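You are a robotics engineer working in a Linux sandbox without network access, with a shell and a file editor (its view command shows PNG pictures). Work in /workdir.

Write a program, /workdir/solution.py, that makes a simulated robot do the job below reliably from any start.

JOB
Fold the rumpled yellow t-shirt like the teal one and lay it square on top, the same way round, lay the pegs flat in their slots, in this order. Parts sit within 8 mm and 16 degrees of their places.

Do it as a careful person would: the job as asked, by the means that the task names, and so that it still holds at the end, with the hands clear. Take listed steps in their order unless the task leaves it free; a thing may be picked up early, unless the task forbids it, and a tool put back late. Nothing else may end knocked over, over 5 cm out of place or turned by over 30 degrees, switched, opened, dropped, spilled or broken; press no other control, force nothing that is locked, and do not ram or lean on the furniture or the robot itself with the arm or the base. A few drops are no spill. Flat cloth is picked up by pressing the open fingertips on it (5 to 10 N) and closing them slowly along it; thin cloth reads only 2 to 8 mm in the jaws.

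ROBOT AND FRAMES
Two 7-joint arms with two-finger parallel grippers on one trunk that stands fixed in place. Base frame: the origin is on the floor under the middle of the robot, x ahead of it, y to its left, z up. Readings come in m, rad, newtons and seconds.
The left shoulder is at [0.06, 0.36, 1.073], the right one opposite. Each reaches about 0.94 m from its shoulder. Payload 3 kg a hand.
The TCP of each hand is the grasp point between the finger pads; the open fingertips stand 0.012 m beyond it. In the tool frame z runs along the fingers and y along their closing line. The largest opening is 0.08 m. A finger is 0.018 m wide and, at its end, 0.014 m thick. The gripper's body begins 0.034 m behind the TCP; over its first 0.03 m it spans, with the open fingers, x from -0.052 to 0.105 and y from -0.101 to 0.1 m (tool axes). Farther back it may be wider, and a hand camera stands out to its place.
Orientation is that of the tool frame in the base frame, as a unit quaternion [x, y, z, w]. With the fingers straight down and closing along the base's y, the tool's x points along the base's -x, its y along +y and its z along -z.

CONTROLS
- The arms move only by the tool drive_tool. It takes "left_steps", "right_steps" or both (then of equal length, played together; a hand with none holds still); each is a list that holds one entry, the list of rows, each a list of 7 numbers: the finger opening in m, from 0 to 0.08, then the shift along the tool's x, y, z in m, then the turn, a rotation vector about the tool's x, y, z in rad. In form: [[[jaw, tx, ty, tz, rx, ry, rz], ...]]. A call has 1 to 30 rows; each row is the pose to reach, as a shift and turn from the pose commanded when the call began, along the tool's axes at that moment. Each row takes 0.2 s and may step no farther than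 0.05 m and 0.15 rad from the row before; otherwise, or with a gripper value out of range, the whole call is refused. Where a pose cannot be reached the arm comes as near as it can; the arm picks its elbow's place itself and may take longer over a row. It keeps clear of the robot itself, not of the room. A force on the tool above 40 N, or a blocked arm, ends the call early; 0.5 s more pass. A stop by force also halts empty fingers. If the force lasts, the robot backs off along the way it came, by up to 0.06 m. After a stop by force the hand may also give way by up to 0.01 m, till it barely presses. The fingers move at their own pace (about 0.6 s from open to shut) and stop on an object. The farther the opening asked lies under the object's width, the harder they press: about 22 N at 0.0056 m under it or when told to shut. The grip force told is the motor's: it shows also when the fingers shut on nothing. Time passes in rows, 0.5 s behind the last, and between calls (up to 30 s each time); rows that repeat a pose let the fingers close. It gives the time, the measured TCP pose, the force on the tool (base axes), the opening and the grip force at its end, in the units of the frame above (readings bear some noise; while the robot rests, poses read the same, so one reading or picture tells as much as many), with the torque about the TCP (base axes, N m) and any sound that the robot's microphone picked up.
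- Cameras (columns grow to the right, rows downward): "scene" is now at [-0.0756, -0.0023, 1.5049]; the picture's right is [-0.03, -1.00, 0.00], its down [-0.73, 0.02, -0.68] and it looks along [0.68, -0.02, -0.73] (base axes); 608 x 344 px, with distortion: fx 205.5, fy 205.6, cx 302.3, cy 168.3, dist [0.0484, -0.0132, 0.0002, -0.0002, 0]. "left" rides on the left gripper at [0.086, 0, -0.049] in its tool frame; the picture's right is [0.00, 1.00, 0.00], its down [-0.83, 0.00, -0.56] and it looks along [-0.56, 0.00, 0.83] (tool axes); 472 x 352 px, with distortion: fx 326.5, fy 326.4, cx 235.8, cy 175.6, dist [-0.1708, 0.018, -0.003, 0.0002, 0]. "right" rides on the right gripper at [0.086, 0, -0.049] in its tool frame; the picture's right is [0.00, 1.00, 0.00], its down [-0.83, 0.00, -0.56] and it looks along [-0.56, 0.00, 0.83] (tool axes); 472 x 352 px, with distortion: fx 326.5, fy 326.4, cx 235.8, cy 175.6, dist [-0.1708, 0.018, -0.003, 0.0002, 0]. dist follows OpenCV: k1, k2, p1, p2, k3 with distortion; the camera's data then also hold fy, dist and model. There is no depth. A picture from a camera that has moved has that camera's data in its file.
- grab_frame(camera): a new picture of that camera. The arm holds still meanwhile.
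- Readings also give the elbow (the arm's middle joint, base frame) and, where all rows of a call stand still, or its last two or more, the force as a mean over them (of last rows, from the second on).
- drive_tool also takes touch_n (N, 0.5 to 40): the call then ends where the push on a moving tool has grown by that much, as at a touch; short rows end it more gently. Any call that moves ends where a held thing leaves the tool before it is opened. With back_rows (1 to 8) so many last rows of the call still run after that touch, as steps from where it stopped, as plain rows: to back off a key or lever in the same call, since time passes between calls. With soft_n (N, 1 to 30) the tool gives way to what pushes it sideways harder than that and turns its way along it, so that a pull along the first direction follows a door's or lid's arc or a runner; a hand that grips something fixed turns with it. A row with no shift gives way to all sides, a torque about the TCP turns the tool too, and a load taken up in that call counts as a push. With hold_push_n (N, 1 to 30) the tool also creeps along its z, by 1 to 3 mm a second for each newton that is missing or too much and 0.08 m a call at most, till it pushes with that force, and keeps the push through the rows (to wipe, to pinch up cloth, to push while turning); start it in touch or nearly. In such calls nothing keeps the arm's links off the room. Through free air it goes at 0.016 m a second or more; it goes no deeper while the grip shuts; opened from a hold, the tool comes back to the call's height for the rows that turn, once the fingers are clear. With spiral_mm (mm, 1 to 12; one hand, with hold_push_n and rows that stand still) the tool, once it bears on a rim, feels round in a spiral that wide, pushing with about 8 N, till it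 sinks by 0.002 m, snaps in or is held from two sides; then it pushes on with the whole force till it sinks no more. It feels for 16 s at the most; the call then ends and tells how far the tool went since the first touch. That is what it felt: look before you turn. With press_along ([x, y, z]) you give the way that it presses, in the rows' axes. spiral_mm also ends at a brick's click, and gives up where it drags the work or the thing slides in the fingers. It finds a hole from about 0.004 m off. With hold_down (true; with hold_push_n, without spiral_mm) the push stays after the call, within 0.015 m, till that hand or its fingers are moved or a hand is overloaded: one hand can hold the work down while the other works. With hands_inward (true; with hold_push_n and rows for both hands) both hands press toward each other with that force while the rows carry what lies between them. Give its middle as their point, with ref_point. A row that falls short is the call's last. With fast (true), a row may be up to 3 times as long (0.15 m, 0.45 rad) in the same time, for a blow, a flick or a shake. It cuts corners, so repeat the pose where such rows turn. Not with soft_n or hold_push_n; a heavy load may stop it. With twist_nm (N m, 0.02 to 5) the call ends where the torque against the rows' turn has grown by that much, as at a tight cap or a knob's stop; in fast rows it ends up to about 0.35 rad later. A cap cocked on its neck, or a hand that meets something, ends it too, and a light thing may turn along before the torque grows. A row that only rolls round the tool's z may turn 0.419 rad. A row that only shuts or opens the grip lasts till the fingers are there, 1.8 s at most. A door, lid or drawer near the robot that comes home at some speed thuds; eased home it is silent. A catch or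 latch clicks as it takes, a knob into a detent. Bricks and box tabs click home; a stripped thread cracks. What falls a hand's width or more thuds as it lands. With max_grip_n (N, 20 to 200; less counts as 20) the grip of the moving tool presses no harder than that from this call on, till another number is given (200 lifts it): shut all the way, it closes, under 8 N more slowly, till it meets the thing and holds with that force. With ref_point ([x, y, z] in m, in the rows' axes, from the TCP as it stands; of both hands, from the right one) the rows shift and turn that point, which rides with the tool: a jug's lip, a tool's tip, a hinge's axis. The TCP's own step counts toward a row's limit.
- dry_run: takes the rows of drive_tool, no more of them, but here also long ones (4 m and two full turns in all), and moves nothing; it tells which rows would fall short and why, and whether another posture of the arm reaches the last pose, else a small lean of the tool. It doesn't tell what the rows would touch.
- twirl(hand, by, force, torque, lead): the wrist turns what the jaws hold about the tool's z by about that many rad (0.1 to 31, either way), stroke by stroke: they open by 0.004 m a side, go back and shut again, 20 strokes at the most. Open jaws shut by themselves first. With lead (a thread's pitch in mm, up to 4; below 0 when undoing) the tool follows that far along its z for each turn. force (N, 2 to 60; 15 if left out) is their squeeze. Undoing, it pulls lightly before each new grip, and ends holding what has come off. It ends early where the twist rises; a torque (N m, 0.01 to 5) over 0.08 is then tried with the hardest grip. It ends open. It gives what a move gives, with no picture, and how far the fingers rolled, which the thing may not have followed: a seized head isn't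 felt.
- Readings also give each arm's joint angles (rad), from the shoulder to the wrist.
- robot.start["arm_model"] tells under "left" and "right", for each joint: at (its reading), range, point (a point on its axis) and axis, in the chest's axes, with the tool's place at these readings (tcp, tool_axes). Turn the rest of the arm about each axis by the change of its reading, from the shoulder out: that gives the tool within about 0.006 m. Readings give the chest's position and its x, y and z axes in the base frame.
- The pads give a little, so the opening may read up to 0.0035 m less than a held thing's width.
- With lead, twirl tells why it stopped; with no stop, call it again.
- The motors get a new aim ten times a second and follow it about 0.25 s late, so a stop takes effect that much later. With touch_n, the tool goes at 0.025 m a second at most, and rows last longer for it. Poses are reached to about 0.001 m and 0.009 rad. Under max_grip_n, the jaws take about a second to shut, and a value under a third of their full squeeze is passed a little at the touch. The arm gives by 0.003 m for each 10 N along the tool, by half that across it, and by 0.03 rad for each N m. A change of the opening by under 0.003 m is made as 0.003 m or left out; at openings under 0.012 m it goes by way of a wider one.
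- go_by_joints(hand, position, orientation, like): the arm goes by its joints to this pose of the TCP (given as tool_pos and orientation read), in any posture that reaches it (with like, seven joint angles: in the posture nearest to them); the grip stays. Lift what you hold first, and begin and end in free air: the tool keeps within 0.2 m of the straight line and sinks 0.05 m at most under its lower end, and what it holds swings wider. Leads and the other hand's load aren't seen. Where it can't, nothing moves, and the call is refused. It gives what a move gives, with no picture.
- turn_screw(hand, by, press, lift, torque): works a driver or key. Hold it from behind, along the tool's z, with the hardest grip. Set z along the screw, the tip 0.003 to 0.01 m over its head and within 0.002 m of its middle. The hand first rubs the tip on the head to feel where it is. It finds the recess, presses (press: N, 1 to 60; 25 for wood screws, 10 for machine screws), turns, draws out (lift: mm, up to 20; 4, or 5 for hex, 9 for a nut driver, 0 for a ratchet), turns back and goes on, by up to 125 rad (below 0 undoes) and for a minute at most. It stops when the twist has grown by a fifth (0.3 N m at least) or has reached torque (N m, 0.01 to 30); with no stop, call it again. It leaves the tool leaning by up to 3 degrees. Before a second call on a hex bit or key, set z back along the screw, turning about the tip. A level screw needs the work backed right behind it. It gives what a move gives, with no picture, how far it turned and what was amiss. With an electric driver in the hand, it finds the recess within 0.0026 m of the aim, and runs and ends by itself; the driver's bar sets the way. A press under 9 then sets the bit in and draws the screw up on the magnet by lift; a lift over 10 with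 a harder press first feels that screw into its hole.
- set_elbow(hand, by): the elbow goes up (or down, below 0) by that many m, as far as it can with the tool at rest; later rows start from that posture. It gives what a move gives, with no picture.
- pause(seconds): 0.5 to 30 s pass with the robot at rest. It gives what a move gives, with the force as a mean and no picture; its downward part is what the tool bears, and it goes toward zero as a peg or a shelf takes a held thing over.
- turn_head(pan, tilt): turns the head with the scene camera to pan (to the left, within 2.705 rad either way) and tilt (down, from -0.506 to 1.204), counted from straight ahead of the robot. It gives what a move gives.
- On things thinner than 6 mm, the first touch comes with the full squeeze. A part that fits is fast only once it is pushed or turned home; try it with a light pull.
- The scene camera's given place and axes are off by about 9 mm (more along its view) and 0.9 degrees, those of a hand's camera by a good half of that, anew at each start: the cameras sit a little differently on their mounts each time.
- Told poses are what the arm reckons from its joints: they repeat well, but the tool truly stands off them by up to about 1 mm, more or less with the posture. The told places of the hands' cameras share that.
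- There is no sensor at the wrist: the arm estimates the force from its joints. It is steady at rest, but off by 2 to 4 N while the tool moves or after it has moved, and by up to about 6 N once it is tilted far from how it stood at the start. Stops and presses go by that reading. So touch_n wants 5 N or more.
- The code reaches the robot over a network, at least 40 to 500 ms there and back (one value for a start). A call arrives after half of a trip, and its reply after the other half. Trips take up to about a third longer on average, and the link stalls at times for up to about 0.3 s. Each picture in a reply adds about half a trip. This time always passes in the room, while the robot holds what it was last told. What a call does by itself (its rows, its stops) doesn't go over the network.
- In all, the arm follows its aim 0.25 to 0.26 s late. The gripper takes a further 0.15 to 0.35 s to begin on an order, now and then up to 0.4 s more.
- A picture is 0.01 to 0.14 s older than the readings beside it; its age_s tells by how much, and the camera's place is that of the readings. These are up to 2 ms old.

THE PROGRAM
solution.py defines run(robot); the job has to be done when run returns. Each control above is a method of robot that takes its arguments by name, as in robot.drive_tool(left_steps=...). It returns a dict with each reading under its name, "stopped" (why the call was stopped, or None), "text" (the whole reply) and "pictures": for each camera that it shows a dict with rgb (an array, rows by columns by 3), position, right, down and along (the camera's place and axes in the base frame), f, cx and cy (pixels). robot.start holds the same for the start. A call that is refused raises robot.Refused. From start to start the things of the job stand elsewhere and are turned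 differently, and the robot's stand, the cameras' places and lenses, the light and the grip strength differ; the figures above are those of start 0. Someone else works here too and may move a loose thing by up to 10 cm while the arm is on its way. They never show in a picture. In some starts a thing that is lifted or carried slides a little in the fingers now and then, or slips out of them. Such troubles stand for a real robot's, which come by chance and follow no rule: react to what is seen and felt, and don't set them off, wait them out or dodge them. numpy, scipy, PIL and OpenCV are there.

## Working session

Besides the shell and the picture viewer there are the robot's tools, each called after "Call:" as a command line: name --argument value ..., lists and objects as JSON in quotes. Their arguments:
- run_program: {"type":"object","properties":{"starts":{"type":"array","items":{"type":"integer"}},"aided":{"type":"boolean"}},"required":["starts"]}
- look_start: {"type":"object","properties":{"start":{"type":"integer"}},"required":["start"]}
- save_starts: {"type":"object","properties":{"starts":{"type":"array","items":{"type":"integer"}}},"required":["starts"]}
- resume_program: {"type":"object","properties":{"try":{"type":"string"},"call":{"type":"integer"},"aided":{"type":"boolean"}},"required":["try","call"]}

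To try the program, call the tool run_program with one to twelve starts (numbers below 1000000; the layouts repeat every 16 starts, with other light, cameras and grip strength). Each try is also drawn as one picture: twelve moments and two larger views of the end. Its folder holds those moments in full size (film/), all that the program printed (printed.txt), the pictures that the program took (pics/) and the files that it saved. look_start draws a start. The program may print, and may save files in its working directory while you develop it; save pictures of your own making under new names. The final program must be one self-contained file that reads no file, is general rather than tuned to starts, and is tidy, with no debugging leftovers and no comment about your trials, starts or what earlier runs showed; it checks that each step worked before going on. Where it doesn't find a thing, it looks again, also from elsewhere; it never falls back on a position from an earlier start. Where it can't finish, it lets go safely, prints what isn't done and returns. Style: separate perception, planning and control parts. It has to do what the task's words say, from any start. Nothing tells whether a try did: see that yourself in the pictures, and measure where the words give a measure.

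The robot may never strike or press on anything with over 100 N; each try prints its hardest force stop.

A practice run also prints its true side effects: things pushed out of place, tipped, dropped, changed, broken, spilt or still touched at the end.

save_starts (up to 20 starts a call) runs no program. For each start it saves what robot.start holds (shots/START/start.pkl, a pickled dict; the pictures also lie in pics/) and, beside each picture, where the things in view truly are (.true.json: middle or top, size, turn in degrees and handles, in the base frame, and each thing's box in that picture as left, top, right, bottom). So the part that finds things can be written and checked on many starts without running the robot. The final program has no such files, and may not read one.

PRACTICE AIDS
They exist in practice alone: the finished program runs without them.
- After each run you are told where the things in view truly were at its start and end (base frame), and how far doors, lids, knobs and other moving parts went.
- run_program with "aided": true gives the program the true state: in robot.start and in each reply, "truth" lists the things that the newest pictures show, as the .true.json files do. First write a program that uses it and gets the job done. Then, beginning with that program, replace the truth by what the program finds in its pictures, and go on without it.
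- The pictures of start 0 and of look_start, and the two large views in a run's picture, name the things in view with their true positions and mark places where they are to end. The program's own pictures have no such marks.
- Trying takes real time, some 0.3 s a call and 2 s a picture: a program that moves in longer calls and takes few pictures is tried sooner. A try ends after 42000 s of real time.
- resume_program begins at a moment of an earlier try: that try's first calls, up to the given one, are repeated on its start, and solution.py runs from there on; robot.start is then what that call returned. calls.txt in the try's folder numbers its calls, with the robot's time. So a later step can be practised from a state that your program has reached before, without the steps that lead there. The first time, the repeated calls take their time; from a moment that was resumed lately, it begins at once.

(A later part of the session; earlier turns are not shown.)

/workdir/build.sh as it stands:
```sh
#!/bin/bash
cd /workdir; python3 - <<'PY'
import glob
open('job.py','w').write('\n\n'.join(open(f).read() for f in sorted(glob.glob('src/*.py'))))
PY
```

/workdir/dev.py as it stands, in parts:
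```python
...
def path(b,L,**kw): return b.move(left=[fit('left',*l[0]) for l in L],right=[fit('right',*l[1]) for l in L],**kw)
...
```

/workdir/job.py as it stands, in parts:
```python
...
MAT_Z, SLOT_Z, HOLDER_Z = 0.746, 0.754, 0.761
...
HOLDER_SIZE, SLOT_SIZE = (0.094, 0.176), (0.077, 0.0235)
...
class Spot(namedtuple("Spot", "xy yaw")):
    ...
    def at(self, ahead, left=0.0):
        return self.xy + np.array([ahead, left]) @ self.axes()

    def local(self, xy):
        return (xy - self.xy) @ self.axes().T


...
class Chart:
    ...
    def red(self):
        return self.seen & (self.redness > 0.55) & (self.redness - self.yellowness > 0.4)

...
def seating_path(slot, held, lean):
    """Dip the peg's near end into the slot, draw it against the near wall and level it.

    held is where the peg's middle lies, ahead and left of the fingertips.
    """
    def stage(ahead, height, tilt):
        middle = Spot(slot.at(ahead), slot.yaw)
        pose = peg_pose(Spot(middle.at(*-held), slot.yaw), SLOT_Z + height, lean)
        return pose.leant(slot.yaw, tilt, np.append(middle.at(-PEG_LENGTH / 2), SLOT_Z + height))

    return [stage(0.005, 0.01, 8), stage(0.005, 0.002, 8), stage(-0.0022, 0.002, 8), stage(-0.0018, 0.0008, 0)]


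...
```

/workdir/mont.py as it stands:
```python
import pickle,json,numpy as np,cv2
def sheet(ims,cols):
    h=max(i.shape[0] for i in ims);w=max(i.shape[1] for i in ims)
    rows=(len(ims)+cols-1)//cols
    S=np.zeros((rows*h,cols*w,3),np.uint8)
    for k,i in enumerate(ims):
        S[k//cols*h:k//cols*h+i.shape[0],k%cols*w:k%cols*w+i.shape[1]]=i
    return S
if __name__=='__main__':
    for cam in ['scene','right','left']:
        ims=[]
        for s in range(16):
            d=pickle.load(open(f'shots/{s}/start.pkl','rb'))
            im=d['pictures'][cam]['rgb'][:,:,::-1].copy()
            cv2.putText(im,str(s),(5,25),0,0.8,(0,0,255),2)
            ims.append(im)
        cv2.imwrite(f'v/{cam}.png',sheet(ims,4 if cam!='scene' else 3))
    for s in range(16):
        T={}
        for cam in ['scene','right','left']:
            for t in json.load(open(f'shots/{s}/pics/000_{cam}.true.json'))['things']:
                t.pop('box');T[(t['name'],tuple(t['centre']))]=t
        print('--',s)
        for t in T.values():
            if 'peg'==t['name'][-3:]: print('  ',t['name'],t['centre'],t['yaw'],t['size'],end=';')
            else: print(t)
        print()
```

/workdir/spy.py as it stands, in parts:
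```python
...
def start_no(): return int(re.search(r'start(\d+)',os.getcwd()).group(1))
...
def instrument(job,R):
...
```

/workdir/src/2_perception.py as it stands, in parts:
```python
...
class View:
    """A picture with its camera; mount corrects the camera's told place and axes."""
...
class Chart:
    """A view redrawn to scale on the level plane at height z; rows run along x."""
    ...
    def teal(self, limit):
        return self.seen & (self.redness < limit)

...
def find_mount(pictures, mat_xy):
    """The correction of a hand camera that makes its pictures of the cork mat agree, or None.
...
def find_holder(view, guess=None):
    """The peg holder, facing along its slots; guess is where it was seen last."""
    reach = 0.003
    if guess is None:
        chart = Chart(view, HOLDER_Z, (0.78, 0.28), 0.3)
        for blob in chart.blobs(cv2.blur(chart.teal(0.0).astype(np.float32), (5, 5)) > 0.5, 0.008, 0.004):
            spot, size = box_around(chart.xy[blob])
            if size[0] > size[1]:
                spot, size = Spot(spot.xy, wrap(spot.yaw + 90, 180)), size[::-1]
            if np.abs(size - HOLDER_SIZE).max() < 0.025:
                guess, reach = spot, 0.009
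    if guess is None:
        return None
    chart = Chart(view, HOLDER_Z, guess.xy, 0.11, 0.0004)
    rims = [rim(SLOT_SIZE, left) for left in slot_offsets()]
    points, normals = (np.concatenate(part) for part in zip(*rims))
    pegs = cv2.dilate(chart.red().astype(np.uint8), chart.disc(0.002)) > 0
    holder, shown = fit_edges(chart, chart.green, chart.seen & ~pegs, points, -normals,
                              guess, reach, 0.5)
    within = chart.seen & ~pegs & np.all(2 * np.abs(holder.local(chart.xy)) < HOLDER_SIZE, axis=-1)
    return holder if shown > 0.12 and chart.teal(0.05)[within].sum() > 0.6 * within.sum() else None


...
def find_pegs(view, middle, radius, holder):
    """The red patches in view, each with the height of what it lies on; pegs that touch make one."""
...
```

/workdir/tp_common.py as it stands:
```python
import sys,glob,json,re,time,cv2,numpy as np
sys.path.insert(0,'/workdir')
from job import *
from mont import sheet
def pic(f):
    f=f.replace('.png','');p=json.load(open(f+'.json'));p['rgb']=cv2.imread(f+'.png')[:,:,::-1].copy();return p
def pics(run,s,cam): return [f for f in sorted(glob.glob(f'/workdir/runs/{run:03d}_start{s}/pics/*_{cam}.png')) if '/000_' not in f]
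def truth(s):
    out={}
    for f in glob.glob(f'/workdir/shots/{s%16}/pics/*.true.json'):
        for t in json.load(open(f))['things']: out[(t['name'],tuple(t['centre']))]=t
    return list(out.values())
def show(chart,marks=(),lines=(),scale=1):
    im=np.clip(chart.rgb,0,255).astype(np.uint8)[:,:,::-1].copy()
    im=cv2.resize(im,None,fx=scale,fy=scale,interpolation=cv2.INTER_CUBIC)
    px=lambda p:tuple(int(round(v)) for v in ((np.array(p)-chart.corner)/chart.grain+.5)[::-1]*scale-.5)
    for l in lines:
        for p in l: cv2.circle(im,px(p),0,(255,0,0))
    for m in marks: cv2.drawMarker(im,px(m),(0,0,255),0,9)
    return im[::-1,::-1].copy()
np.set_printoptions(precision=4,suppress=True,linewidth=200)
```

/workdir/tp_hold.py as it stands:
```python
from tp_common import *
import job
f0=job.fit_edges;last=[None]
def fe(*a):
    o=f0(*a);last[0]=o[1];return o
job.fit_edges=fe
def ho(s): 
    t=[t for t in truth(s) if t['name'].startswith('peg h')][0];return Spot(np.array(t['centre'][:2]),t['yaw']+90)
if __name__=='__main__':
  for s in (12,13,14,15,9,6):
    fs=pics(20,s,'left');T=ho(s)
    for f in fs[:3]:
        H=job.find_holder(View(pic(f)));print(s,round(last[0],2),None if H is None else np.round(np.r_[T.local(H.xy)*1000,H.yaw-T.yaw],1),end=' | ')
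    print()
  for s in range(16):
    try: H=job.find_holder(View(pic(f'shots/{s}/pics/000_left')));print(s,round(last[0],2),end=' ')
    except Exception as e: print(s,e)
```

```bash
cd /workdir && grep -h "spring_height" runs/021_start{13,9,12,6}/log.txt | cut -d"'" -f2 | tr '\n' ' '; echo; grep -h "TROUBLE" runs/021_start*/log.txt | sort | uniq -c; grep -v "pic \|take_peg\|search\|find_holder" runs/021_start14/log.txt | sed 's/stopped in row . (left hand): the force on the tool changed by as much as was as/TOUCH/; s/move_peg>//; s/seat_peg>//' | cut -c1-110 | sed -n 7,44p; grep -h "spring_height" runs/021_start14/log.txt | cut -c18-80
```

```text
0.0 -0.0 -0.2 -0.2 -0.6 -0.2 -0.4 -0.3 -0.3 -0.6 -0.3 -0.0 -0.6 -0.2 -0.1 -0.6 -0.3 -0.4 -0.3 -0.5 
      1   TROUBLE not all pegs lie in their slots
  = survey_pegs ([0, 1, 2, 3, 4], ['[0.747 0.361] -5.5[0.071 0.018]', '[0.645 0.335] -10.8[0.072 0.019]', '[0.
20 t29 seat_peg 3r  |l [0.862 0.361 0.802] o0.0158 f-2 e0.33
21 t30 feel 4r  |l [0.862 0.362 0.789] o0.0158 f-2 e0.34
22 t32 seat_peg 3r  |l [0.862 0.362 0.788] o0.0158 f-2 e0.34
  = find_held_peg ('[2.109 1.497]', ('[-0.259 0.729]', ('[0.864 0.363 0.776]', -1.0, 0)))
24 t33 seat_peg 2r  |l [0.861 0.362 0.790] o0.0158 f-2 e0.33
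25 t35 feel 6r  |l [0.857 0.361 0.775] o0.0158 f0 e0.33
26 t36 grip 1r  |l [0.858 0.361 0.775] o0.0228 f-1 e0.33
27 t38 seat_peg 1r  |l [0.857 0.361 0.796] o0.0228 f-0 e0.33
28 t40 seat_peg 4r  |l [0.858 0.397 0.837] o0.0795 f-1 e0.35
30 t41 seat_peg 4r  |l [0.857 0.326 0.836] o0.0795 f-1 e0.32
  = spring_height ('-0.2', ('[0.859 0.361 0.762]', 0.0, 0))
  = survey_pegs ([1, 2, 3, 4], ['[0.644 0.336] -10.8[0.072 0.019]', '[0.748 0.295] 3.3[0.070 0.020]', '[0.643 
40 t55 seat_peg 5r  |l [0.859 0.328 0.803] o0.0158 f-0 e0.32
41 t57 feel 4r  |l [0.859 0.329 0.786] o0.0158 f-1 e0.32
42 t58 seat_peg 3r  |l [0.859 0.328 0.787] o0.0158 f-1 e0.32
  = find_held_peg ('[0.196 1.019]', ('[-0.476 0.547]', ('[0.861 0.329 0.774]', 180.0, 0)))
44 t60 seat_peg 2r  |l [0.862 0.327 0.789] o0.0158 f-2 e0.31
45 t62 feel 6r  |l [0.857 0.327 0.777] o0.0158 f-1 e0.32
46 t63 grip 1r  |l [0.857 0.327 0.777] o0.0228 f-0 e0.32
47 t64 seat_peg 1r  |l [0.857 0.327 0.796] o0.0228 f-1 e0.32
48 t66 seat_peg 4r  |l [0.858 0.361 0.836] o0.0799 f-1 e0.33
50 t68 seat_peg 4r  |l [0.857 0.292 0.836] o0.0799 f-2 e0.30
  = spring_height ('-0.5', ('[0.858 0.327 0.762]', -180.0, 0))
  = survey_pegs ([2, 3, 4], ['[0.748 0.295] 3.5[0.070 0.021]', '[0.644 0.255] -14.0[0.071 0.021]', '[0.747 0.2
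60 t81 seat_peg 3r  |l [0.859 0.294 0.805] o0.0155 f-0 e0.30
61 t82 feel 4r  |l [0.858 0.293 0.787] o0.0155 f-0 e0.30
62 t84 seat_peg 3r  |l [0.858 0.293 0.787] o0.0155 f0 e0.30
  = find_held_peg ('[-0.833 0.304]', ('[-1.172 0.461]', ('[0.859 0.294 0.774]', -178.0, 0)))
64 t85 seat_peg 2r  |l [0.861 0.294 0.790] o0.0155 f-2 e0.30
65 t87 feel 6r  |l [0.857 0.293 0.776] o0.0155 f-1 e0.30
66 t89 grip 1r  |l [0.857 0.294 0.776] o0.0224 f-2 e0.30
67 t90 seat_peg 1r  |l [0.857 0.294 0.796] o0.0224 f-1 e0.31
68 t92 seat_peg 4r  |l [0.858 0.329 0.837] o0.0799 f-1 e0.32
70 t94 seat_peg 4r  |l [0.857 0.258 0.836] o0.0799 f-1 e0.29
  = spring_height ('-0.2', ('[0.858 0.294 0.762]', -178.0, 0))
  = survey_pegs ([3, 4], ['[0.643 0.255] -14.2[0.071 0.021]', '[0.747 0.228] 6.0[0.071 0.019]'])
80 t107 seat_peg 5r  |l [0.857 0.259 0.804] o0.0158 f-0 e0.29
 ('-0.2', ('[0.859 0.361 0.762]', 0.0, 0))
 ('-0.5', ('[0.858 0.327 0.762]', -180.0, 0))
 ('-0.2', ('[0.858 0.294 0.762]', -178.0, 0))
 ('-0.2', ('[0.857 0.260 0.762]', 1.0, 0))
```

```bash
cd /workdir && grep -h "survey_pegs" runs/021_start14/log.txt | cut -c16-130 | sed -n 5,7p; python3 - <<'E'
from tp_common import *
fs=pics(21,14,'left');H0=find_holder(View(pic(fs[0])));m=find_mount([pic(f) for f in fs[1:5]],H0.at(-0.15))
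v=View(pic(fs[25]),m);H=find_holder(v)
for p in find_pegs(v,H.at(-0.1),0.3,H): print(H.local(p.spot.xy),round(p.spot.yaw,1),p.size,p.floor)
c=Chart(v,0.754,H.xy,0.12,0.0004);im=show(c);r=(c.red()*255).astype(np.uint8)[::-1,::-1]
cv2.imwrite('v/a.png',np.hstack([im[150:450],np.dstack([r]*3)[150:450]]))
E
```

```text
 ([4], ['[0.747 0.228] 5.7[0.070 0.019]'])
 ([4], ['[0.646 0.353] 1.6[0.073 0.019]'])
 ([4], ['[0.739 0.232] 2.1[0.070 0.019]'])
[-0.      0.0704] -1.1 [0.0637 0.0157] 0.754
[0.0034 0.0019] 1.5 [0.0638 0.0194] 0.754
[0.0016 0.0387] 5.0 [0.0644 0.0181] 0.754
[ 0.0003 -0.034 ] 0.6 [0.0633 0.0201] 0.754
[-0.1117 -0.0644] 5.7 [0.0699 0.0187] 0.746
```

View /workdir/v/a.png

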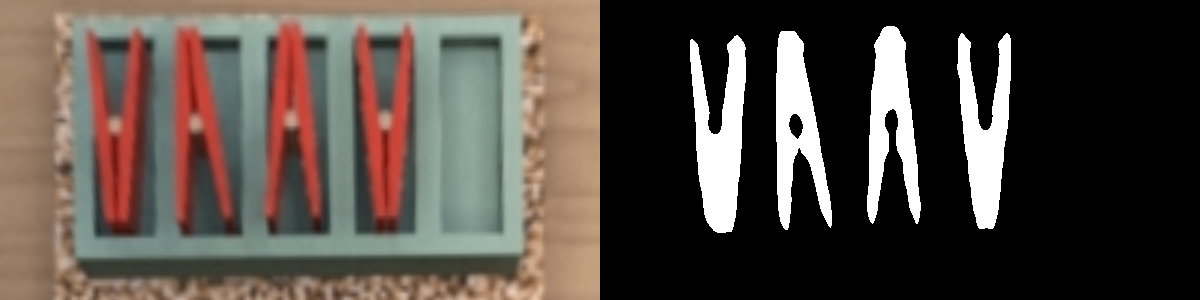

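```bash
cd /workdir && grep -A24 "survey_pegs (\[4\]" runs/021_start14/log.txt | grep -v "take_peg" | sed 's/stopped in row . (left hand): the force on the tool changed by as much as was as/TOUCH/; s/move_peg>//; s/seat_peg>//' | cut -c1-110 | sed -n 2,12p;  grep -A1 "find_held" runs/021_start14/log.txt | tail -8 | cut -c1-110; python3 - <<'E'
from tp_hold import *
fs=pics(21,14,'left');H0=find_holder(View(pic(fs[0])));m=find_mount([pic(f) for f in fs[1:5]],H0.at(-0.15))
H=find_holder(View(pic(fs[25]),m));v=View(pic(fs[27]),m);print(job.find_holder(v,H),last)
cv2.imwrite('v/a.png',cv2.imread(fs[27]))
E
```

```text
95 pic left
100 t133 seat_peg 3r  |l [0.856 0.226 0.803] o0.0155 f-2 e0.28
101 t135 feel 4r  |l [0.856 0.226 0.787] o0.0155 f-0 e0.28
102 t136 seat_peg 3r  |l [0.856 0.226 0.787] o0.0155 f-0 e0.28
103 pic left
  = find_held_peg ('[0.469 -0.219]', ('[-0.803 0.104]', ('[0.857 0.226 0.774]', 1.0, 0)))
  = find_holder (None, '[0.857 0.294] 1')
104 t139 lay_pegs>move_peg 7r  |l [0.646 0.351 0.809] o0.0155 f-0 e0.32
105 t143 feel 9r  |l [0.644 0.352 0.768] o0.0155 f-1 e0.32
106 t144 grip 1r  |l [0.644 0.351 0.769] o0.0314 f-1 e0.31
107 t145 lay_pegs>move_peg 2r  |l [0.644 0.352 0.818] o0.0314 f-2 e0.32
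  = find_held_peg ('[0.028 0.545]', ('[-1.623 0.855]', ('[0.856 0.226 0.774]', 1.0, 0)))
  = find_holder (None, '[0.857 0.294] 1')
--
  = find_held_peg ('[-0.984 -0.086]', ('[-2.124 0.416]', ('[0.857 0.226 0.774]', 1.0, 0)))
  = find_holder (None, '[0.857 0.294] 1')
--
  = find_held_peg ('[1.218 0.232]', ('[-0.604 -0.004]', ('[0.857 0.226 0.775]', 1.0, 1)))
  = find_holder (None, '[0.857 0.294] 1')
None [np.float32(0.6742243)]
```

```bash
cd /workdir && sed -i 's/chart.teal(0.05)\[within\].sum() > 0.6 \* within.sum()/chart.teal(0.08)[within].sum() > 0.35 * within.sum()/' src/2_perception.py && sed -i 's/stage(-0.0022, 0.002, 8), stage(-0.0018, 0.0008, 0)/stage(-0.0011, 0.002, 8), stage(-0.001, 0.0008, 0)/' src/3_planning.py && ./build.sh && python3 - <<'E'
from tp_hold import *
for s in (14,6,12):
    fs=pics(21,s,'left');H0=find_holder(View(pic(fs[0])));m=find_mount([pic(f) for f in fs[1:5]],H0.at(-0.15));H=find_holder(View(pic(fs[25]),m))
    out=[]
    for f in fs[7:31:5]+fs[8:31:5]:
        v=View(pic(f),m);c=Chart(v,HOLDER_Z,H.xy,0.11,0.001);w=c.seen&~c.red()&np.all(2*np.abs(H.local(c.xy))<HOLDER_SIZE,axis=-1);out.append(round(float(c.teal(0.08)[w].mean()),2))
    print(s,out)
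E
cat > solution.py <<'E'
import sys; sys.path.insert(0,'/workdir')
import job,spy,traceback,numpy as np
def run(robot):
    R=spy.Spy(robot);spy.instrument(job,R);s=spy.start_no()
    job.LEFT_DROP=[0.004,0.013][s%2];job.HOLD_SPAN=[0.152,0.140][s//2%2]
    print('VAR',job.LEFT_DROP,job.HOLD_SPAN)
    try: job.run(R)
    except Exception: print(traceback.format_exc())
    print('END',R.maxe)
E
```

```text
14 [0.91, 0.77, 0.74, 0.66, 0.52, 0.93, 0.91, 0.86, 0.8, 0.83]
6 [0.91, 0.79, 0.76, 0.7, 0.55, 0.93, 0.92, 0.87, 0.81, 0.73]
12 [0.92, 0.83, 0.8, 0.75, 0.63, 0.95, 0.93, 0.88, 0.83, 0.76]
```

Call:
run_program --starts '[28,25,21,31,18,19]' --aided true

```text
start 28: the program ran to its end; ended at 313 s after 173 calls; force stops 0; side effects: pile board was pushed out of place; picture: runs/022_start28/film.png
truly, at the start (base frame, m): yellow t-shirt middle [0.821, -0.126, 0.772], its own corners (two of the hem, then the upper outer ends) [[0.742, -0.13, 0.741], [0.814, -0.122, 0.741], [0.87, -0.225, 0.741], [0.766, -0.049, 0.741]], the middle of its top edge [0.905, -0.149, 0.745], 21% lying open; peg holder middle [0.863, 0.295, 0.753], turned -90.0 degrees; red peg middle [0.746, 0.361, 0.754], turned -6.0 degrees; red peg middle [0.746, 0.295, 0.754], turned -176.0 degrees; red peg middle [0.746, 0.229, 0.754], turned 5.0 degrees; red peg middle [0.643, 0.335, 0.754], turned 169.0 degrees; red peg middle [0.643, 0.255, 0.754], turned -14.0 degrees
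truly, at the end (base frame, m): yellow t-shirt middle [0.838, -0.478, 0.8], its own corners (two of the hem, then the upper outer ends) [[0.932, -0.422, 0.789], [0.892, -0.495, 0.793], [0.837, -0.452, 0.788], [0.874, -0.477, 0.793]], the middle of its top edge [0.96, -0.493, 0.789], 31% lying open; peg holder middle [0.861, 0.295, 0.753], turned -89.0 degrees; red peg middle [0.859, 0.364, 0.762], turned 1.0 degrees; red peg middle [0.86, 0.299, 0.762], turned -174.0 degrees; red peg middle [0.861, 0.226, 0.762], turned 2.0 degrees; red peg middle [0.859, 0.333, 0.762], turned -174.0 degrees; red peg middle [0.859, 0.262, 0.762], turned 1.0 degrees; cork mat middle [0.758, 0.295, 0.743], turned -90.0 degrees; hall door lever middle [0.588, -0.834, 1.021], turned to -0.0 degrees (shut 0.0, open 40.0); folded teal t-shirt middle [0.864, -0.488, 0.777], turned -91.0 degrees; folded red t-shirt middle [0.863, -0.486, 0.756], turned -94.0 degrees; white laundry board middle [0.861, -0.485, 0.743], turned -92.0 degrees
truly, parts that move: hall door lever turns from 0 (shut) to 40 (open) degrees: -0 at the start, -0 to -0 on the way, -0 at the end

start 25: the program ran to its end; ended at 284 s after 173 calls; force stops 0; side effects: pile board was pushed out of place; picture: runs/022_start25/film.png
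truly, at the start (base frame, m): yellow t-shirt middle [0.821, -0.126, 0.772], its own corners (two of the hem, then the upper outer ends) [[0.742, -0.13, 0.741], [0.814, -0.122, 0.741], [0.87, -0.224, 0.741], [0.766, -0.049, 0.741]], the middle of its top edge [0.905, -0.148, 0.745], 21% lying open; peg holder middle [0.857, 0.293, 0.753], turned -96.0 degrees; red peg middle [0.748, 0.371, 0.754], turned -12.0 degrees; red peg middle [0.74, 0.305, 0.754], turned 178.0 degrees; red peg middle [0.733, 0.239, 0.754], turned -1.0 degrees; red peg middle [0.642, 0.356, 0.754], turned 163.0 degrees; red peg middle [0.634, 0.276, 0.754], turned -20.0 degrees
truly, at the end (base frame, m): yellow t-shirt middle [0.843, -0.524, 0.801], its own corners (two of the hem, then the upper outer ends) [[0.905, -0.495, 0.789], [0.918, -0.548, 0.798], [0.866, -0.476, 0.789], [0.861, -0.509, 0.802]], the middle of its top edge [0.963, -0.525, 0.789], 30% lying open; peg holder middle [0.856, 0.292, 0.753], turned -97.0 degrees; red peg middle [0.864, 0.362, 0.762], turned -7.0 degrees; red peg middle [0.856, 0.292, 0.762], turned 172.0 degrees; red peg middle [0.847, 0.224, 0.762], turned -7.0 degrees; red peg middle [0.86, 0.33, 0.762], turned 177.0 degrees; red peg middle [0.851, 0.26, 0.762], turned -6.0 degrees; cork mat middle [0.752, 0.304, 0.743], turned -96.0 degrees; hall door lever middle [0.589, -0.834, 1.021], turned to -0.0 degrees (shut 0.0, open 40.0); folded teal t-shirt middle [0.854, -0.536, 0.777], turned -89.0 degrees; folded red t-shirt middle [0.852, -0.532, 0.756], turned -91.0 degrees; white laundry board middle [0.851, -0.532, 0.743], turned -90.0 degrees
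truly, parts that move: hall door lever turns from 0 (shut) to 40 (open) degrees: -0 at the start, -0 to -0 on the way, -0 at the end

start 21: the program ran to its end; ended at 280 s after 173 calls; force stops 0; side effects: pile board was pushed out of place; picture: runs/022_start21/film.png
truly, at the start (base frame, m): yellow t-shirt middle [0.821, -0.126, 0.772], its own corners (two of the hem, then the upper outer ends) [[0.742, -0.13, 0.741], [0.814, -0.122, 0.741], [0.87, -0.224, 0.741], [0.766, -0.049, 0.741]], the middle of its top edge [0.905, -0.148, 0.745], 21% lying open; peg holder middle [0.863, 0.29, 0.753], turned -90.0 degrees; red peg middle [0.746, 0.356, 0.754], turned -6.0 degrees; red peg middle [0.746, 0.29, 0.754], turned -176.0 degrees; red peg middle [0.746, 0.224, 0.754], turned 5.0 degrees; red peg middle [0.643, 0.33, 0.754], turned 169.0 degrees; red peg middle [0.643, 0.25, 0.754], turned -14.0 degrees
truly, at the end (base frame, m): yellow t-shirt middle [0.883, -0.421, 0.802], its own corners (two of the hem, then the upper outer ends) [[0.934, -0.344, 0.801], [0.94, -0.437, 0.793], [0.887, -0.379, 0.789], [0.918, -0.375, 0.79]], the middle of its top edge [1.009, -0.41, 0.789], 31% lying open; peg holder middle [0.861, 0.289, 0.753], turned -90.0 degrees; red peg middle [0.86, 0.36, 0.762], turned -2.0 degrees; red peg middle [0.86, 0.293, 0.762], turned -175.0 degrees; red peg middle [0.86, 0.223, 0.762], turned 0.0 degrees; red peg middle [0.86, 0.327, 0.762], turned -175.0 degrees; red peg middle [0.861, 0.259, 0.762], turned -5.0 degrees; cork mat middle [0.758, 0.29, 0.743], turned -90.0 degrees; hall door lever middle [0.589, -0.834, 1.021], turned to -0.0 degrees (shut 0.0, open 40.0); folded teal t-shirt middle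 [0.899, -0.43, 0.777], turned -78.0 degrees; folded red t-shirt middle [0.898, -0.42, 0.756], turned -81.0 degrees; white laundry board middle [0.895, -0.427, 0.743], turned -79.0 degrees
truly, parts that move: hall door lever turns from 0 (shut) to 40 (open) degrees: -0 at the start, -0 to -0 on the way, -0 at the end

start 31: the program ran to its end; ended at 302 s after 173 calls; force stops 0; side effects: pile board was pushed out of place; picture: runs/022_start31/film.png
truly, at the start (base frame, m): yellow t-shirt middle [0.821, -0.126, 0.772], its own corners (two of the hem, then the upper outer ends) [[0.742, -0.13, 0.741], [0.814, -0.122, 0.741], [0.87, -0.225, 0.741], [0.766, -0.049, 0.741]], the middle of its top edge [0.905, -0.149, 0.745], 21% lying open; peg holder middle [0.863, 0.295, 0.753], turned -90.0 degrees; red peg middle [0.746, 0.361, 0.754], turned -6.0 degrees; red peg middle [0.746, 0.295, 0.754], turned -176.0 degrees; red peg middle [0.746, 0.229, 0.754], turned 5.0 degrees; red peg middle [0.643, 0.335, 0.754], turned 169.0 degrees; red peg middle [0.643, 0.255, 0.754], turned -14.0 degrees
truly, at the end (base frame, m): yellow t-shirt middle [0.792, -0.502, 0.802], its own corners (two of the hem, then the upper outer ends) [[0.866, -0.48, 0.792], [0.832, -0.534, 0.799], [0.831, -0.475, 0.788], [0.826, -0.521, 0.796]], the middle of its top edge [0.913, -0.527, 0.79], 30% lying open; peg holder middle [0.861, 0.294, 0.753], turned -90.0 degrees; red peg middle [0.86, 0.362, 0.762], turned 0.0 degrees; red peg middle [0.86, 0.298, 0.762], turned -175.0 degrees; red peg middle [0.86, 0.226, 0.762], turned 0.0 degrees; red peg middle [0.861, 0.332, 0.762], turned -175.0 degrees; red peg middle [0.86, 0.262, 0.762], turned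 0.0 degrees; cork mat middle [0.758, 0.295, 0.743], turned -90.0 degrees; folded teal t-shirt middle [0.806, -0.512, 0.777], turned -99.0 degrees; folded red t-shirt middle [0.804, -0.514, 0.756], turned -101.0 degrees; white laundry board middle [0.803, -0.509, 0.743], turned -100.0 degrees; hall door lever middle [0.588, -0.834, 1.021], turned to -0.0 degrees (shut 0.0, open 40.0)
truly, parts that move: hall door lever turns from 0 (shut) to 40 (open) degrees: -0 at the start, -0 to -0 on the way, -0 at the end

start 18: the program ran to its end; ended at 220 s after 160 calls; force stops 1, the hardest at 49 N; side effects: none; picture: runs/022_start18/film.png
truly, at the start (base frame, m): yellow t-shirt middle [0.821, -0.126, 0.772], its own corners (two of the hem, then the upper outer ends) [[0.742, -0.13, 0.741], [0.814, -0.122, 0.741], [0.87, -0.225, 0.741], [0.766, -0.049, 0.741]], the middle of its top edge [0.905, -0.149, 0.745], 21% lying open; peg holder middle [0.863, 0.295, 0.753], turned -90.0 degrees; red peg middle [0.746, 0.361, 0.754], turned -6.0 degrees; red peg middle [0.746, 0.295, 0.754], turned -176.0 degrees; red peg middle [0.746, 0.229, 0.754], turned 5.0 degrees; red peg middle [0.643, 0.335, 0.754], turned 169.0 degrees; red peg middle [0.643, 0.255, 0.754], turned -14.0 degrees; cork mat middle [0.758, 0.295, 0.743], turned -90.0 degrees
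truly, at the end (base frame, m): yellow t-shirt middle [0.823, -0.053, 0.747], its own corners (two of the hem, then the upper outer ends) [[0.663, 0.133, 0.745], [0.625, -0.18, 0.753], [0.858, -0.29, 0.741], [0.933, 0.139, 0.759]], the middle of its top edge [0.805, -0.056, 0.742], 68% lying open; peg holder middle [0.861, 0.294, 0.753], turned -90.0 degrees; red peg middle [0.859, 0.363, 0.762], turned 1.0 degrees; red peg middle [0.86, 0.298, 0.762], turned -176.0 degrees; red peg middle [0.86, 0.226, 0.762], turned 0.0 degrees; red peg middle [0.86, 0.332, 0.762], turned -175.0 degrees; red peg middle [0.86, 0.263, 0.762], turned -2.0 degrees; cork mat middle [0.758, 0.295, 0.743], turned -90.0 degrees; folded teal t-shirt middle [0.73, -0.509, 0.777], turned -89.0 degrees; folded red t-shirt middle [0.729, -0.506, 0.756], turned -92.0 degrees; white laundry board middle [0.727, -0.506, 0.743], turned -90.0 degrees; hall door lever middle [0.588, -0.834, 1.021], turned to -0.0 degrees (shut 0.0, open 40.0)
truly, parts that move: hall door lever turns from 0 (shut) to 40 (open) degrees: -0 at the start, -0 to -0 on the way, -0 at the end

start 19: the program ran to its end; ended at 278 s after 173 calls; force stops 0; side effects: none; picture: runs/022_start19/film.png
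truly, at the start (base frame, m): yellow t-shirt middle [0.821, -0.126, 0.772], its own corners (two of the hem, then the upper outer ends) [[0.742, -0.13, 0.741], [0.814, -0.122, 0.741], [0.87, -0.225, 0.741], [0.766, -0.049, 0.741]], the middle of its top edge [0.905, -0.149, 0.745], 21% lying open; peg holder middle [0.863, 0.295, 0.753], turned -90.0 degrees; red peg middle [0.746, 0.361, 0.754], turned -6.0 degrees; red peg middle [0.746, 0.295, 0.754], turned -176.0 degrees; red peg middle [0.746, 0.229, 0.754], turned 5.0 degrees; red peg middle [0.643, 0.335, 0.754], turned 169.0 degrees; red peg middle [0.643, 0.255, 0.754], turned -14.0 degrees
truly, at the end (base frame, m): yellow t-shirt middle [0.604, 0.169, 0.76], its own corners (two of the hem, then the upper outer ends) [[0.702, 0.198, 0.748], [0.543, 0.101, 0.731], [0.527, 0.201, 0.621], [0.699, 0.161, 0.741]], the middle of its top edge [0.593, 0.118, 0.75], 18% lying open; peg holder middle [0.862, 0.294, 0.753], turned -90.0 degrees; red peg middle [0.86, 0.363, 0.762], turned 0.0 degrees; red peg middle [0.86, 0.294, 0.762], turned -180.0 degrees; red peg middle [0.861, 0.225, 0.762], turned 0.0 degrees; red peg middle [0.861, 0.328, 0.762], turned 178.0 degrees; red peg middle [0.86, 0.26, 0.762], turned 1.0 degrees; cork mat middle [0.758, 0.295, 0.743], turned -90.0 degrees; folded teal t-shirt middle [0.729, -0.426, 0.777], turned -88.0 degrees; folded red t-shirt middle [0.728, -0.422, 0.756], turned -90.0 degrees; white laundry board middle [0.726, -0.423, 0.743], turned -89.0 degrees; hall door lever middle [0.588, -0.834, 1.021], turned to -0.0 degrees (shut 0.0, open 40.0)
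truly, parts that move: hall door lever turns from 0 (shut) to 40 (open) degrees: -0 at the start, -0 to -0 on the way, -0 at the end
```

```bash
cd /workdir
cat > sl.sh <<'E'
#!/bin/bash
# short log of the shirt part
sed '/lay_pegs/,$d' runs/$1/log.txt | grep -v "^[0-9]* pic\|find_holder" | sed 's/stopped in row [0-9]* (\(left\|right\) hand): the force on the tool/STOP/; s/fold_shirt>//; s/fold_in_half>//; s/lay_on_pile>//' | cut -c1-${2:-150}
E
chmod +x sl.sh; for s in 28 25 21 31; do echo "== $s"; grep -h "VAR\|find_board\|find_teal\|TROUBLE\|^END\|Not done" runs/022_start$s/log.txt | cut -c1-120; done; ./sl.sh 022_start21 | grep slide_board
```

```text
== 28
VAR 0.004 0.152
  = find_board ('[0.782 -0.487] -6.0', '[0.788 -0.484] -6')
  = find_teal (('[0.711 -0.218] -3.4', '[0.220 0.176]'), '[0.716 -0.218] -5')
  = find_board ('[0.712 -0.214] -6.0', '[0.713 -0.214] -6')
  = find_board ('[0.856 -0.488] -2.0', '[0.861 -0.485] -2')
END 0.383
== 25
VAR 0.013 0.152
  = find_board ('[0.776 -0.487] -17.8', '[0.771 -0.485] -18')
  = find_teal (('[0.609 -0.208] 8.0', '[0.219 0.176]'), '[0.611 -0.207] 7')
  = find_board ('[0.606 -0.203] 6.1', '[0.608 -0.204] 6')
  = find_board ('[0.856 -0.533] 1.3', '[0.851 -0.532] 0')
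END 0.38
== 21
VAR 0.013 0.152
  = find_board ('[0.780 -0.441] 2.3', '[0.777 -0.442] 2')
  = find_teal (('[0.674 -0.211] 0.3', '[0.220 0.176]'), '[0.675 -0.210] -1')
  = find_board ('[0.672 -0.206] -2.4', '[0.672 -0.207] -2')
  = find_board ('[0.905 -0.417] 11.1', '[0.895 -0.427] 11')
END 0.3841
== 31
VAR 0.013 0.14
  = find_board ('[0.728 -0.499] -15.5', '[0.735 -0.501] -16')
  = find_teal (('[0.693 -0.218] -2.9', '[0.221 0.177]'), '[0.697 -0.216] -4')
  = find_board ('[0.693 -0.213] -5.3', '[0.694 -0.212] -5')
  = find_board ('[0.797 -0.507] -10.3', '[0.803 -0.509] -10')
END 0.3737
40 t81 slide_board 17r  |r [0.802 -0.583 0.768] o0.0796 f0 e-0.46
41 t86 slide_board 23r  |r [0.706 -0.394 0.754] o0.0796 f0 e-0.38
42 t89 slide_board 8r  |r [0.652 -0.335 0.755] o0.0796 f1 e-0.35
43 t90 slide_board 5r  |r [0.650 -0.365 0.904] o0.0796 f-0 e-0.36
66 t147 slide_board 13r  |r [0.627 -0.059 0.770] o0.0799 f-1 e-0.23
67 t152 slide_board 23r  |r [0.690 -0.238 0.757] o0.0799 f3 e-0.32
68 t156 slide_board 14r  |r [0.822 -0.309 0.756] o0.0799 f3 e-0.32
69 t157 slide_board 5r  |r [0.820 -0.280 0.905] o0.0799 f-1 e-0.31
```

```bash
cd /workdir && ./sl.sh 022_start18 170 | sed -n '8,50p'; echo =====; ./sl.sh 022_start19 170 | sed -n '8,60p' | grep -v "let_go\|hover"
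```

```text
  = find_mount [0.002 0.001 0.004 -0.004 0.006 0.000]
12 t18 spread_shirt>search 11r  |l [0.630 -0.040 1.040] o0.0800 f-2 e0.21
  = find_sleeves ['[0.751 -0.028] -61.7', '[0.882 -0.249] 95.9']
14 t21 spread_shirt 8r  |l [0.708 -0.025 0.914] o0.0351 f-1 e0.22 |r [0.825 -0.247 0.914] o0.0347 f1 e-0.32
15 t22 spread_shirt 3r  |l [0.708 -0.025 0.914] o0.0351 f-2 e0.22
  = corner_is_there True
17 t24 spread_shirt 3r  |r [0.825 -0.249 0.913] o0.0347 f1 e-0.32
  = corner_is_there True
19 t26 spread_shirt>hover 3r  |l [0.757 -0.046 0.815] o0.0351 f-2 e0.20 |r [0.876 -0.229 0.815] o0.0347 f-1 e-0.31
20 t27 spread_shirt>pinch 3r  |l [0.759 -0.045 0.759] o0.0350 f1 e0.20 |r [0.876 -0.229 0.758] o0.0348 f3 e-0.31
21 t30 spread_shirt>pinch 3r  |l [0.760 -0.047 0.758] o0.0029 f6 e0.20 |r [0.878 -0.228 0.757] o0.0023 f7 e-0.31
22 t35 spread_shirt>carry 23r  |l [0.627 0.155 0.879] o0.0027 f-1 e0.28 |r [0.627 -0.275 0.881] o0.0025 f2 e-0.34
23 t37 spread_shirt>carry 6r  |l [0.871 0.152 0.800] o0.0026 f-3 e0.26 |r [0.871 -0.271 0.800] o0.0023 f2 e-0.32
24 t39 spread_shirt>grip 1r  |l [0.871 0.152 0.800] o0.0396 f-1 e0.26 |r [0.870 -0.271 0.800] o0.0404 f2 e-0.32
25 t43 spread_shirt 12r  |l [0.541 -0.020 1.118] o0.0796 f-2 e0.26 |r [0.600 -0.379 0.999] o0.0404 f1 e-0.36
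26 t45 spread_shirt>search 3r  |l [0.539 -0.020 1.121] o0.0796 f-1 e0.26
  = find_hem ('[0.624 -0.030] -4.9', [[0.646, 0.13, 0.747], [0.617, -0.184, 0.753]])
28 t49 halve_shirt>hover 12r  |l [0.841 0.091 0.814] o0.0396 f-1 e0.22 |r [0.818 -0.188 0.815] o0.0404 f1 e-0.31
29 t51 halve_shirt>pinch 3r  |l [0.844 0.091 0.764] o0.0394 f7 e0.22 |r [0.818 -0.186 0.758] o0.0406 f2 e-0.30
30 t61 halve_shirt>pinch 3r  |l [0.844 0.092 0.759] o0.0003 f6 e0.22 |r [0.819 -0.186 0.756] o0.0036 f8 e-0.30
  TROUBLE a side of the shirt was missed
31 t62 let_go 2r  |l [0.844 0.091 0.759] o0.0003 f6 e0.22 |r [0.819 -0.186 0.756] o0.0036 f8 e-0.30
32 t64 let_go>grip 1r  |l [0.844 0.091 0.763] o0.0296 f2 e0.22 |r [0.819 -0.186 0.758] o0.0296 f2 e-0.30
33 t66 let_go 5r  |l [0.845 0.091 0.951] o0.0303 f-3 e0.23 |r [0.820 -0.187 0.953] o0.0296 f0 e-0.31
34 t67 let_go>grip 1r  |l [0.844 0.091 0.952] o0.0800 f-3 e0.23 |r [0.820 -0.186 0.955] o0.0794 f0 e-0.31
35 t70 let_go>rest joints  |r [0.620 -0.450 1.080] o0.0794 f1 e-0.38
36 t72 let_go>rest joints  |l [0.679 0.269 1.020] o0.0800 f-1 e0.33
37 t75 spread_shirt>search 9r  |l [0.633 -0.040 1.040] o0.0800 f-1 e0.23
  = find_sleeves ['[0.937 0.152] -125.3', '[0.872 -0.310] 101.5']
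39 t78 spread_shirt 8r  |l [0.872 0.155 0.914] o0.0352 f-3 e0.30 |r [0.813 -0.309 0.914] o0.0346 f1 e-0.36
40 t79 spread_shirt 3r  |l [0.872 0.155 0.914] o0.0352 f-2 e0.30
  = corner_is_there False
  TROUBLE the sleeves are not where they were
42 t80 let_go 2r  |l [0.872 0.155 0.960] o0.0352 f-3 e0.30 |r [0.813 -0.309 0.960] o0.0346 f-0 e-0.36
43 t82 let_go>grip 1r  |l [0.872 0.155 0.960] o0.0796 f-3 e0.30 |r [0.814 -0.308 0.961] o0.0796 f1 e-0.36
44 t84 let_go>rest joints  |r [0.620 -0.450 1.080] o0.0796 f-0 e-0.39
45 t86 let_go>rest joints  |l [0.680 0.270 1.020] o0.0796 f-2 e0.33
46 t88 spread_shirt>search 9r  |l [0.630 -0.040 1.042] o0.0796 f-3 e0.23
  = find_sleeves ['[0.941 0.155] -129.7', '[0.874 -0.309] 108.5']
48 t91 spread_shirt 8r  |l [0.874 0.160 0.915] o0.0355 f-1 e0.30 |r [0.813 -0.308 0.915] o0.0348 f1 e-0.36
49 t92 spread_shirt 3r  |l [0.874 0.160 0.913] o0.0355 f-3 e0.30
  = corner_is_there True
51 t94 spread_shirt 3r  |r [0.813 -0.309 0.914] o0.0348 f1 e-0.36
=====
  = find_mount [-0.002 0.008 0.002 -0.001 -0.010 -0.006]
12 t21 spread_shirt>search 11r  |l [0.630 -0.039 1.040] o0.0801 f-1 e0.21
  = find_sleeves ['[0.750 -0.029] -58.8', '[0.879 -0.248] 90.3']
14 t24 spread_shirt 8r  |l [0.708 -0.027 0.915] o0.0354 f1 e0.22 |r [0.825 -0.250 0.913] o0.0348 f0 e-0.30
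15 t26 spread_shirt 3r  |l [0.708 -0.026 0.914] o0.0354 f0 e0.22
  = corner_is_there True
17 t28 spread_shirt 3r  |r [0.825 -0.249 0.913] o0.0348 f-0 e-0.30
  = corner_is_there True
20 t32 spread_shirt>pinch 3r  |l [0.758 -0.045 0.759] o0.0354 f3 e0.19 |r [0.876 -0.227 0.757] o0.0348 f1 e-0.29
21 t34 spread_shirt>pinch 3r  |l [0.759 -0.046 0.758] o0.0032 f7 e0.19 |r [0.878 -0.226 0.756] o0.0026 f6 e-0.30
22 t40 spread_shirt>carry 23r  |l [0.628 0.155 0.881] o0.0032 f-0 e0.28 |r [0.628 -0.276 0.882] o0.0026 f-0 e-0.32
23 t43 spread_shirt>carry 6r  |l [0.869 0.151 0.799] o0.0032 f1 e0.26 |r [0.871 -0.271 0.799] o0.0026 f0 e-0.30
24 t45 spread_shirt>grip 1r  |l [0.869 0.151 0.798] o0.0401 f1 e0.26 |r [0.871 -0.271 0.799] o0.0396 f0 e-0.30
25 t49 spread_shirt 12r  |l [0.540 -0.021 1.119] o0.0801 f1 e0.26 |r [0.599 -0.381 0.999] o0.0396 f-0 e-0.36
26 t50 spread_shirt>search 3r  |l [0.541 -0.020 1.121] o0.0801 f1 e0.26
  = find_hem ('[0.614 -0.032] -2.0', [[0.627, 0.127, 0.75], [0.615, -0.183, 0.753]])
29 t56 halve_shirt>pinch 3r  |l [0.826 0.101 0.760] o0.0399 f7 e0.22 |r [0.817 -0.178 0.759] o0.0394 f1 e-0.29
30 t67 halve_shirt>pinch 3r  |l [0.826 0.100 0.757] o0.0024 f7 e0.22 |r [0.818 -0.178 0.756] o0.0046 f7 e-0.29
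31 t72 halve_shirt>carry 23r  |l [0.806 -0.069 1.037] o0.0024 f2 e0.23 |r [0.530 -0.069 1.036] o0.0044 f0 e-0.31
32 t77 halve_shirt>carry 14r  |l [0.806 0.150 0.774] o0.0024 f1 e0.32 |r [0.529 0.149 0.775] o0.0044 f0 e-0.14
33 t78 halve_shirt>grip 1r  |l [0.806 0.150 0.774] o0.0304 f1 e0.32 |r [0.529 0.149 0.775] o0.0304 f0 e-0.14
34 t79 halve_shirt 2r  |l [0.807 0.166 0.854] o0.0304 f1 e0.33 |r [0.529 0.164 0.855] o0.0304 f2 e-0.14
35 t84 halve_shirt 17r  |r [0.619 -0.448 1.083] o0.0799 f0 e-0.38
36 t87 halve_shirt>search 10r  |l [0.600 0.051 1.081] o0.0799 f0 e0.30
  = find_half_fold (None, [[[0.836, -0.011, 0.742], [0.546, -0.016, 0.732], [0.531, 0.097, 0.637], [0.837, -0.009, 0.751]], [0.617, 0.065, 0.745], 0.79])
38 t89 halve_shirt>search 4r  |l [0.620 0.010 1.040] o0.0799 f1 e0.28
  = find_half_fold (None, [[[0.836, -0.011, 0.742], [0.546, -0.016, 0.732], [0.531, 0.097, 0.637], [0.837, -0.009, 0.751]], [0.617, 0.065, 0.745], 0.79])
  TROUBLE cannot see the shirt folded in half
44 t97 spread_shirt>search 9r  |l [0.629 -0.040 1.039] o0.0799 f-0 e0.23
  = find_sleeves ['[0.840 0.153] -151.9', '[0.544 -0.031] 51.3']
46 t101 spread_shirt 11r  |l [0.769 0.162 0.913] o0.0350 f0 e0.30 |r [0.507 -0.038 0.913] o0.0354 f0 e-0.30
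47 t103 spread_shirt 3r  |l [0.769 0.164 0.914] o0.0350 f0 e0.30
  = corner_is_there True
49 t105 spread_shirt 3r  |r [0.506 -0.036 0.913] o0.0354 f-1 e-0.30
  = corner_is_there True
52 t108 spread_shirt>pinch 3r  |l [0.819 0.144 0.759] o0.0350 f3 e0.28 |r [0.553 -0.016 0.757] o0.0354 f-0 e-0.24
53 t115 spread_shirt>pinch 3r  |l [0.820 0.143 0.759] o0.0043 f7 e0.28 |r [0.556 -0.014 0.756] o0.0026 f8 e-0.23
54 t119 spread_shirt>carry 23r stopped in row 17 (right hand): the held thing left the tool; the commanded pose |l [0.488 0.156 1.065] o0.0036 f0 e0.35 |r [0.489 -0.273 1
  TROUBLE a move was stopped (stopped in row 17 (right hand): the held thing left the tool; the commanded pose is now the measured one)
61 t134 spread_shirt>search 9r  |l [0.629 -0.040 1.041] o0.0801 f1 e0.23
```

```bash
cd /workdir && ls && cat build.sh && wc -l src/* job.py spy.py solution.py && cat solution.py && cat sl.sh
```

```text
__pycache__
base11.py
base8.py
build.sh
cam.py
colstat.py
dev.py
job.py
kin.py
lg.sh
mont.py
pics
runs
shots
show.py
sl.sh
solution.py
spy.py
src
st.py
start0
t1.py
tp_cal.py
tp_cal2.py
tp_common.py
tp_design.py
tp_hold.py
tp_peg.py
tp_plan.py
tp_shirt.py
tr.py
v
#!/bin/bash
cd /workdir; python3 - <<'PY'
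import glob
open('job.py','w').write('\n\n'.join(open(f).read() for f in sorted(glob.glob('src/*.py'))))
PY
    69 src/1_head.py
   440 src/2_perception.py
   285 src/3_planning.py
   108 src/4_control.py
   220 src/5_job.py
  1130 job.py
    57 spy.py
     9 solution.py
  2318 total
import sys; sys.path.insert(0,'/workdir')
import job,spy,traceback,numpy as np
def run(robot):
    R=spy.Spy(robot);spy.instrument(job,R);s=spy.start_no()
    job.LEFT_DROP=[0.004,0.013][s%2];job.HOLD_SPAN=[0.152,0.140][s//2%2]
    print('VAR',job.LEFT_DROP,job.HOLD_SPAN)
    try: job.run(R)
    except Exception: print(traceback.format_exc())
    print('END',R.maxe)
#!/bin/bash
# short log of the shirt part
sed '/lay_pegs/,$d' runs/$1/log.txt | grep -v "^[0-9]* pic\|find_holder" | sed 's/stopped in row [0-9]* (\(left\|right\) hand): the force on the tool/STOP/; s/fold_shirt>//; s/fold_in_half>//; s/lay_on_pile>//' | cut -c1-${2:-150}
```

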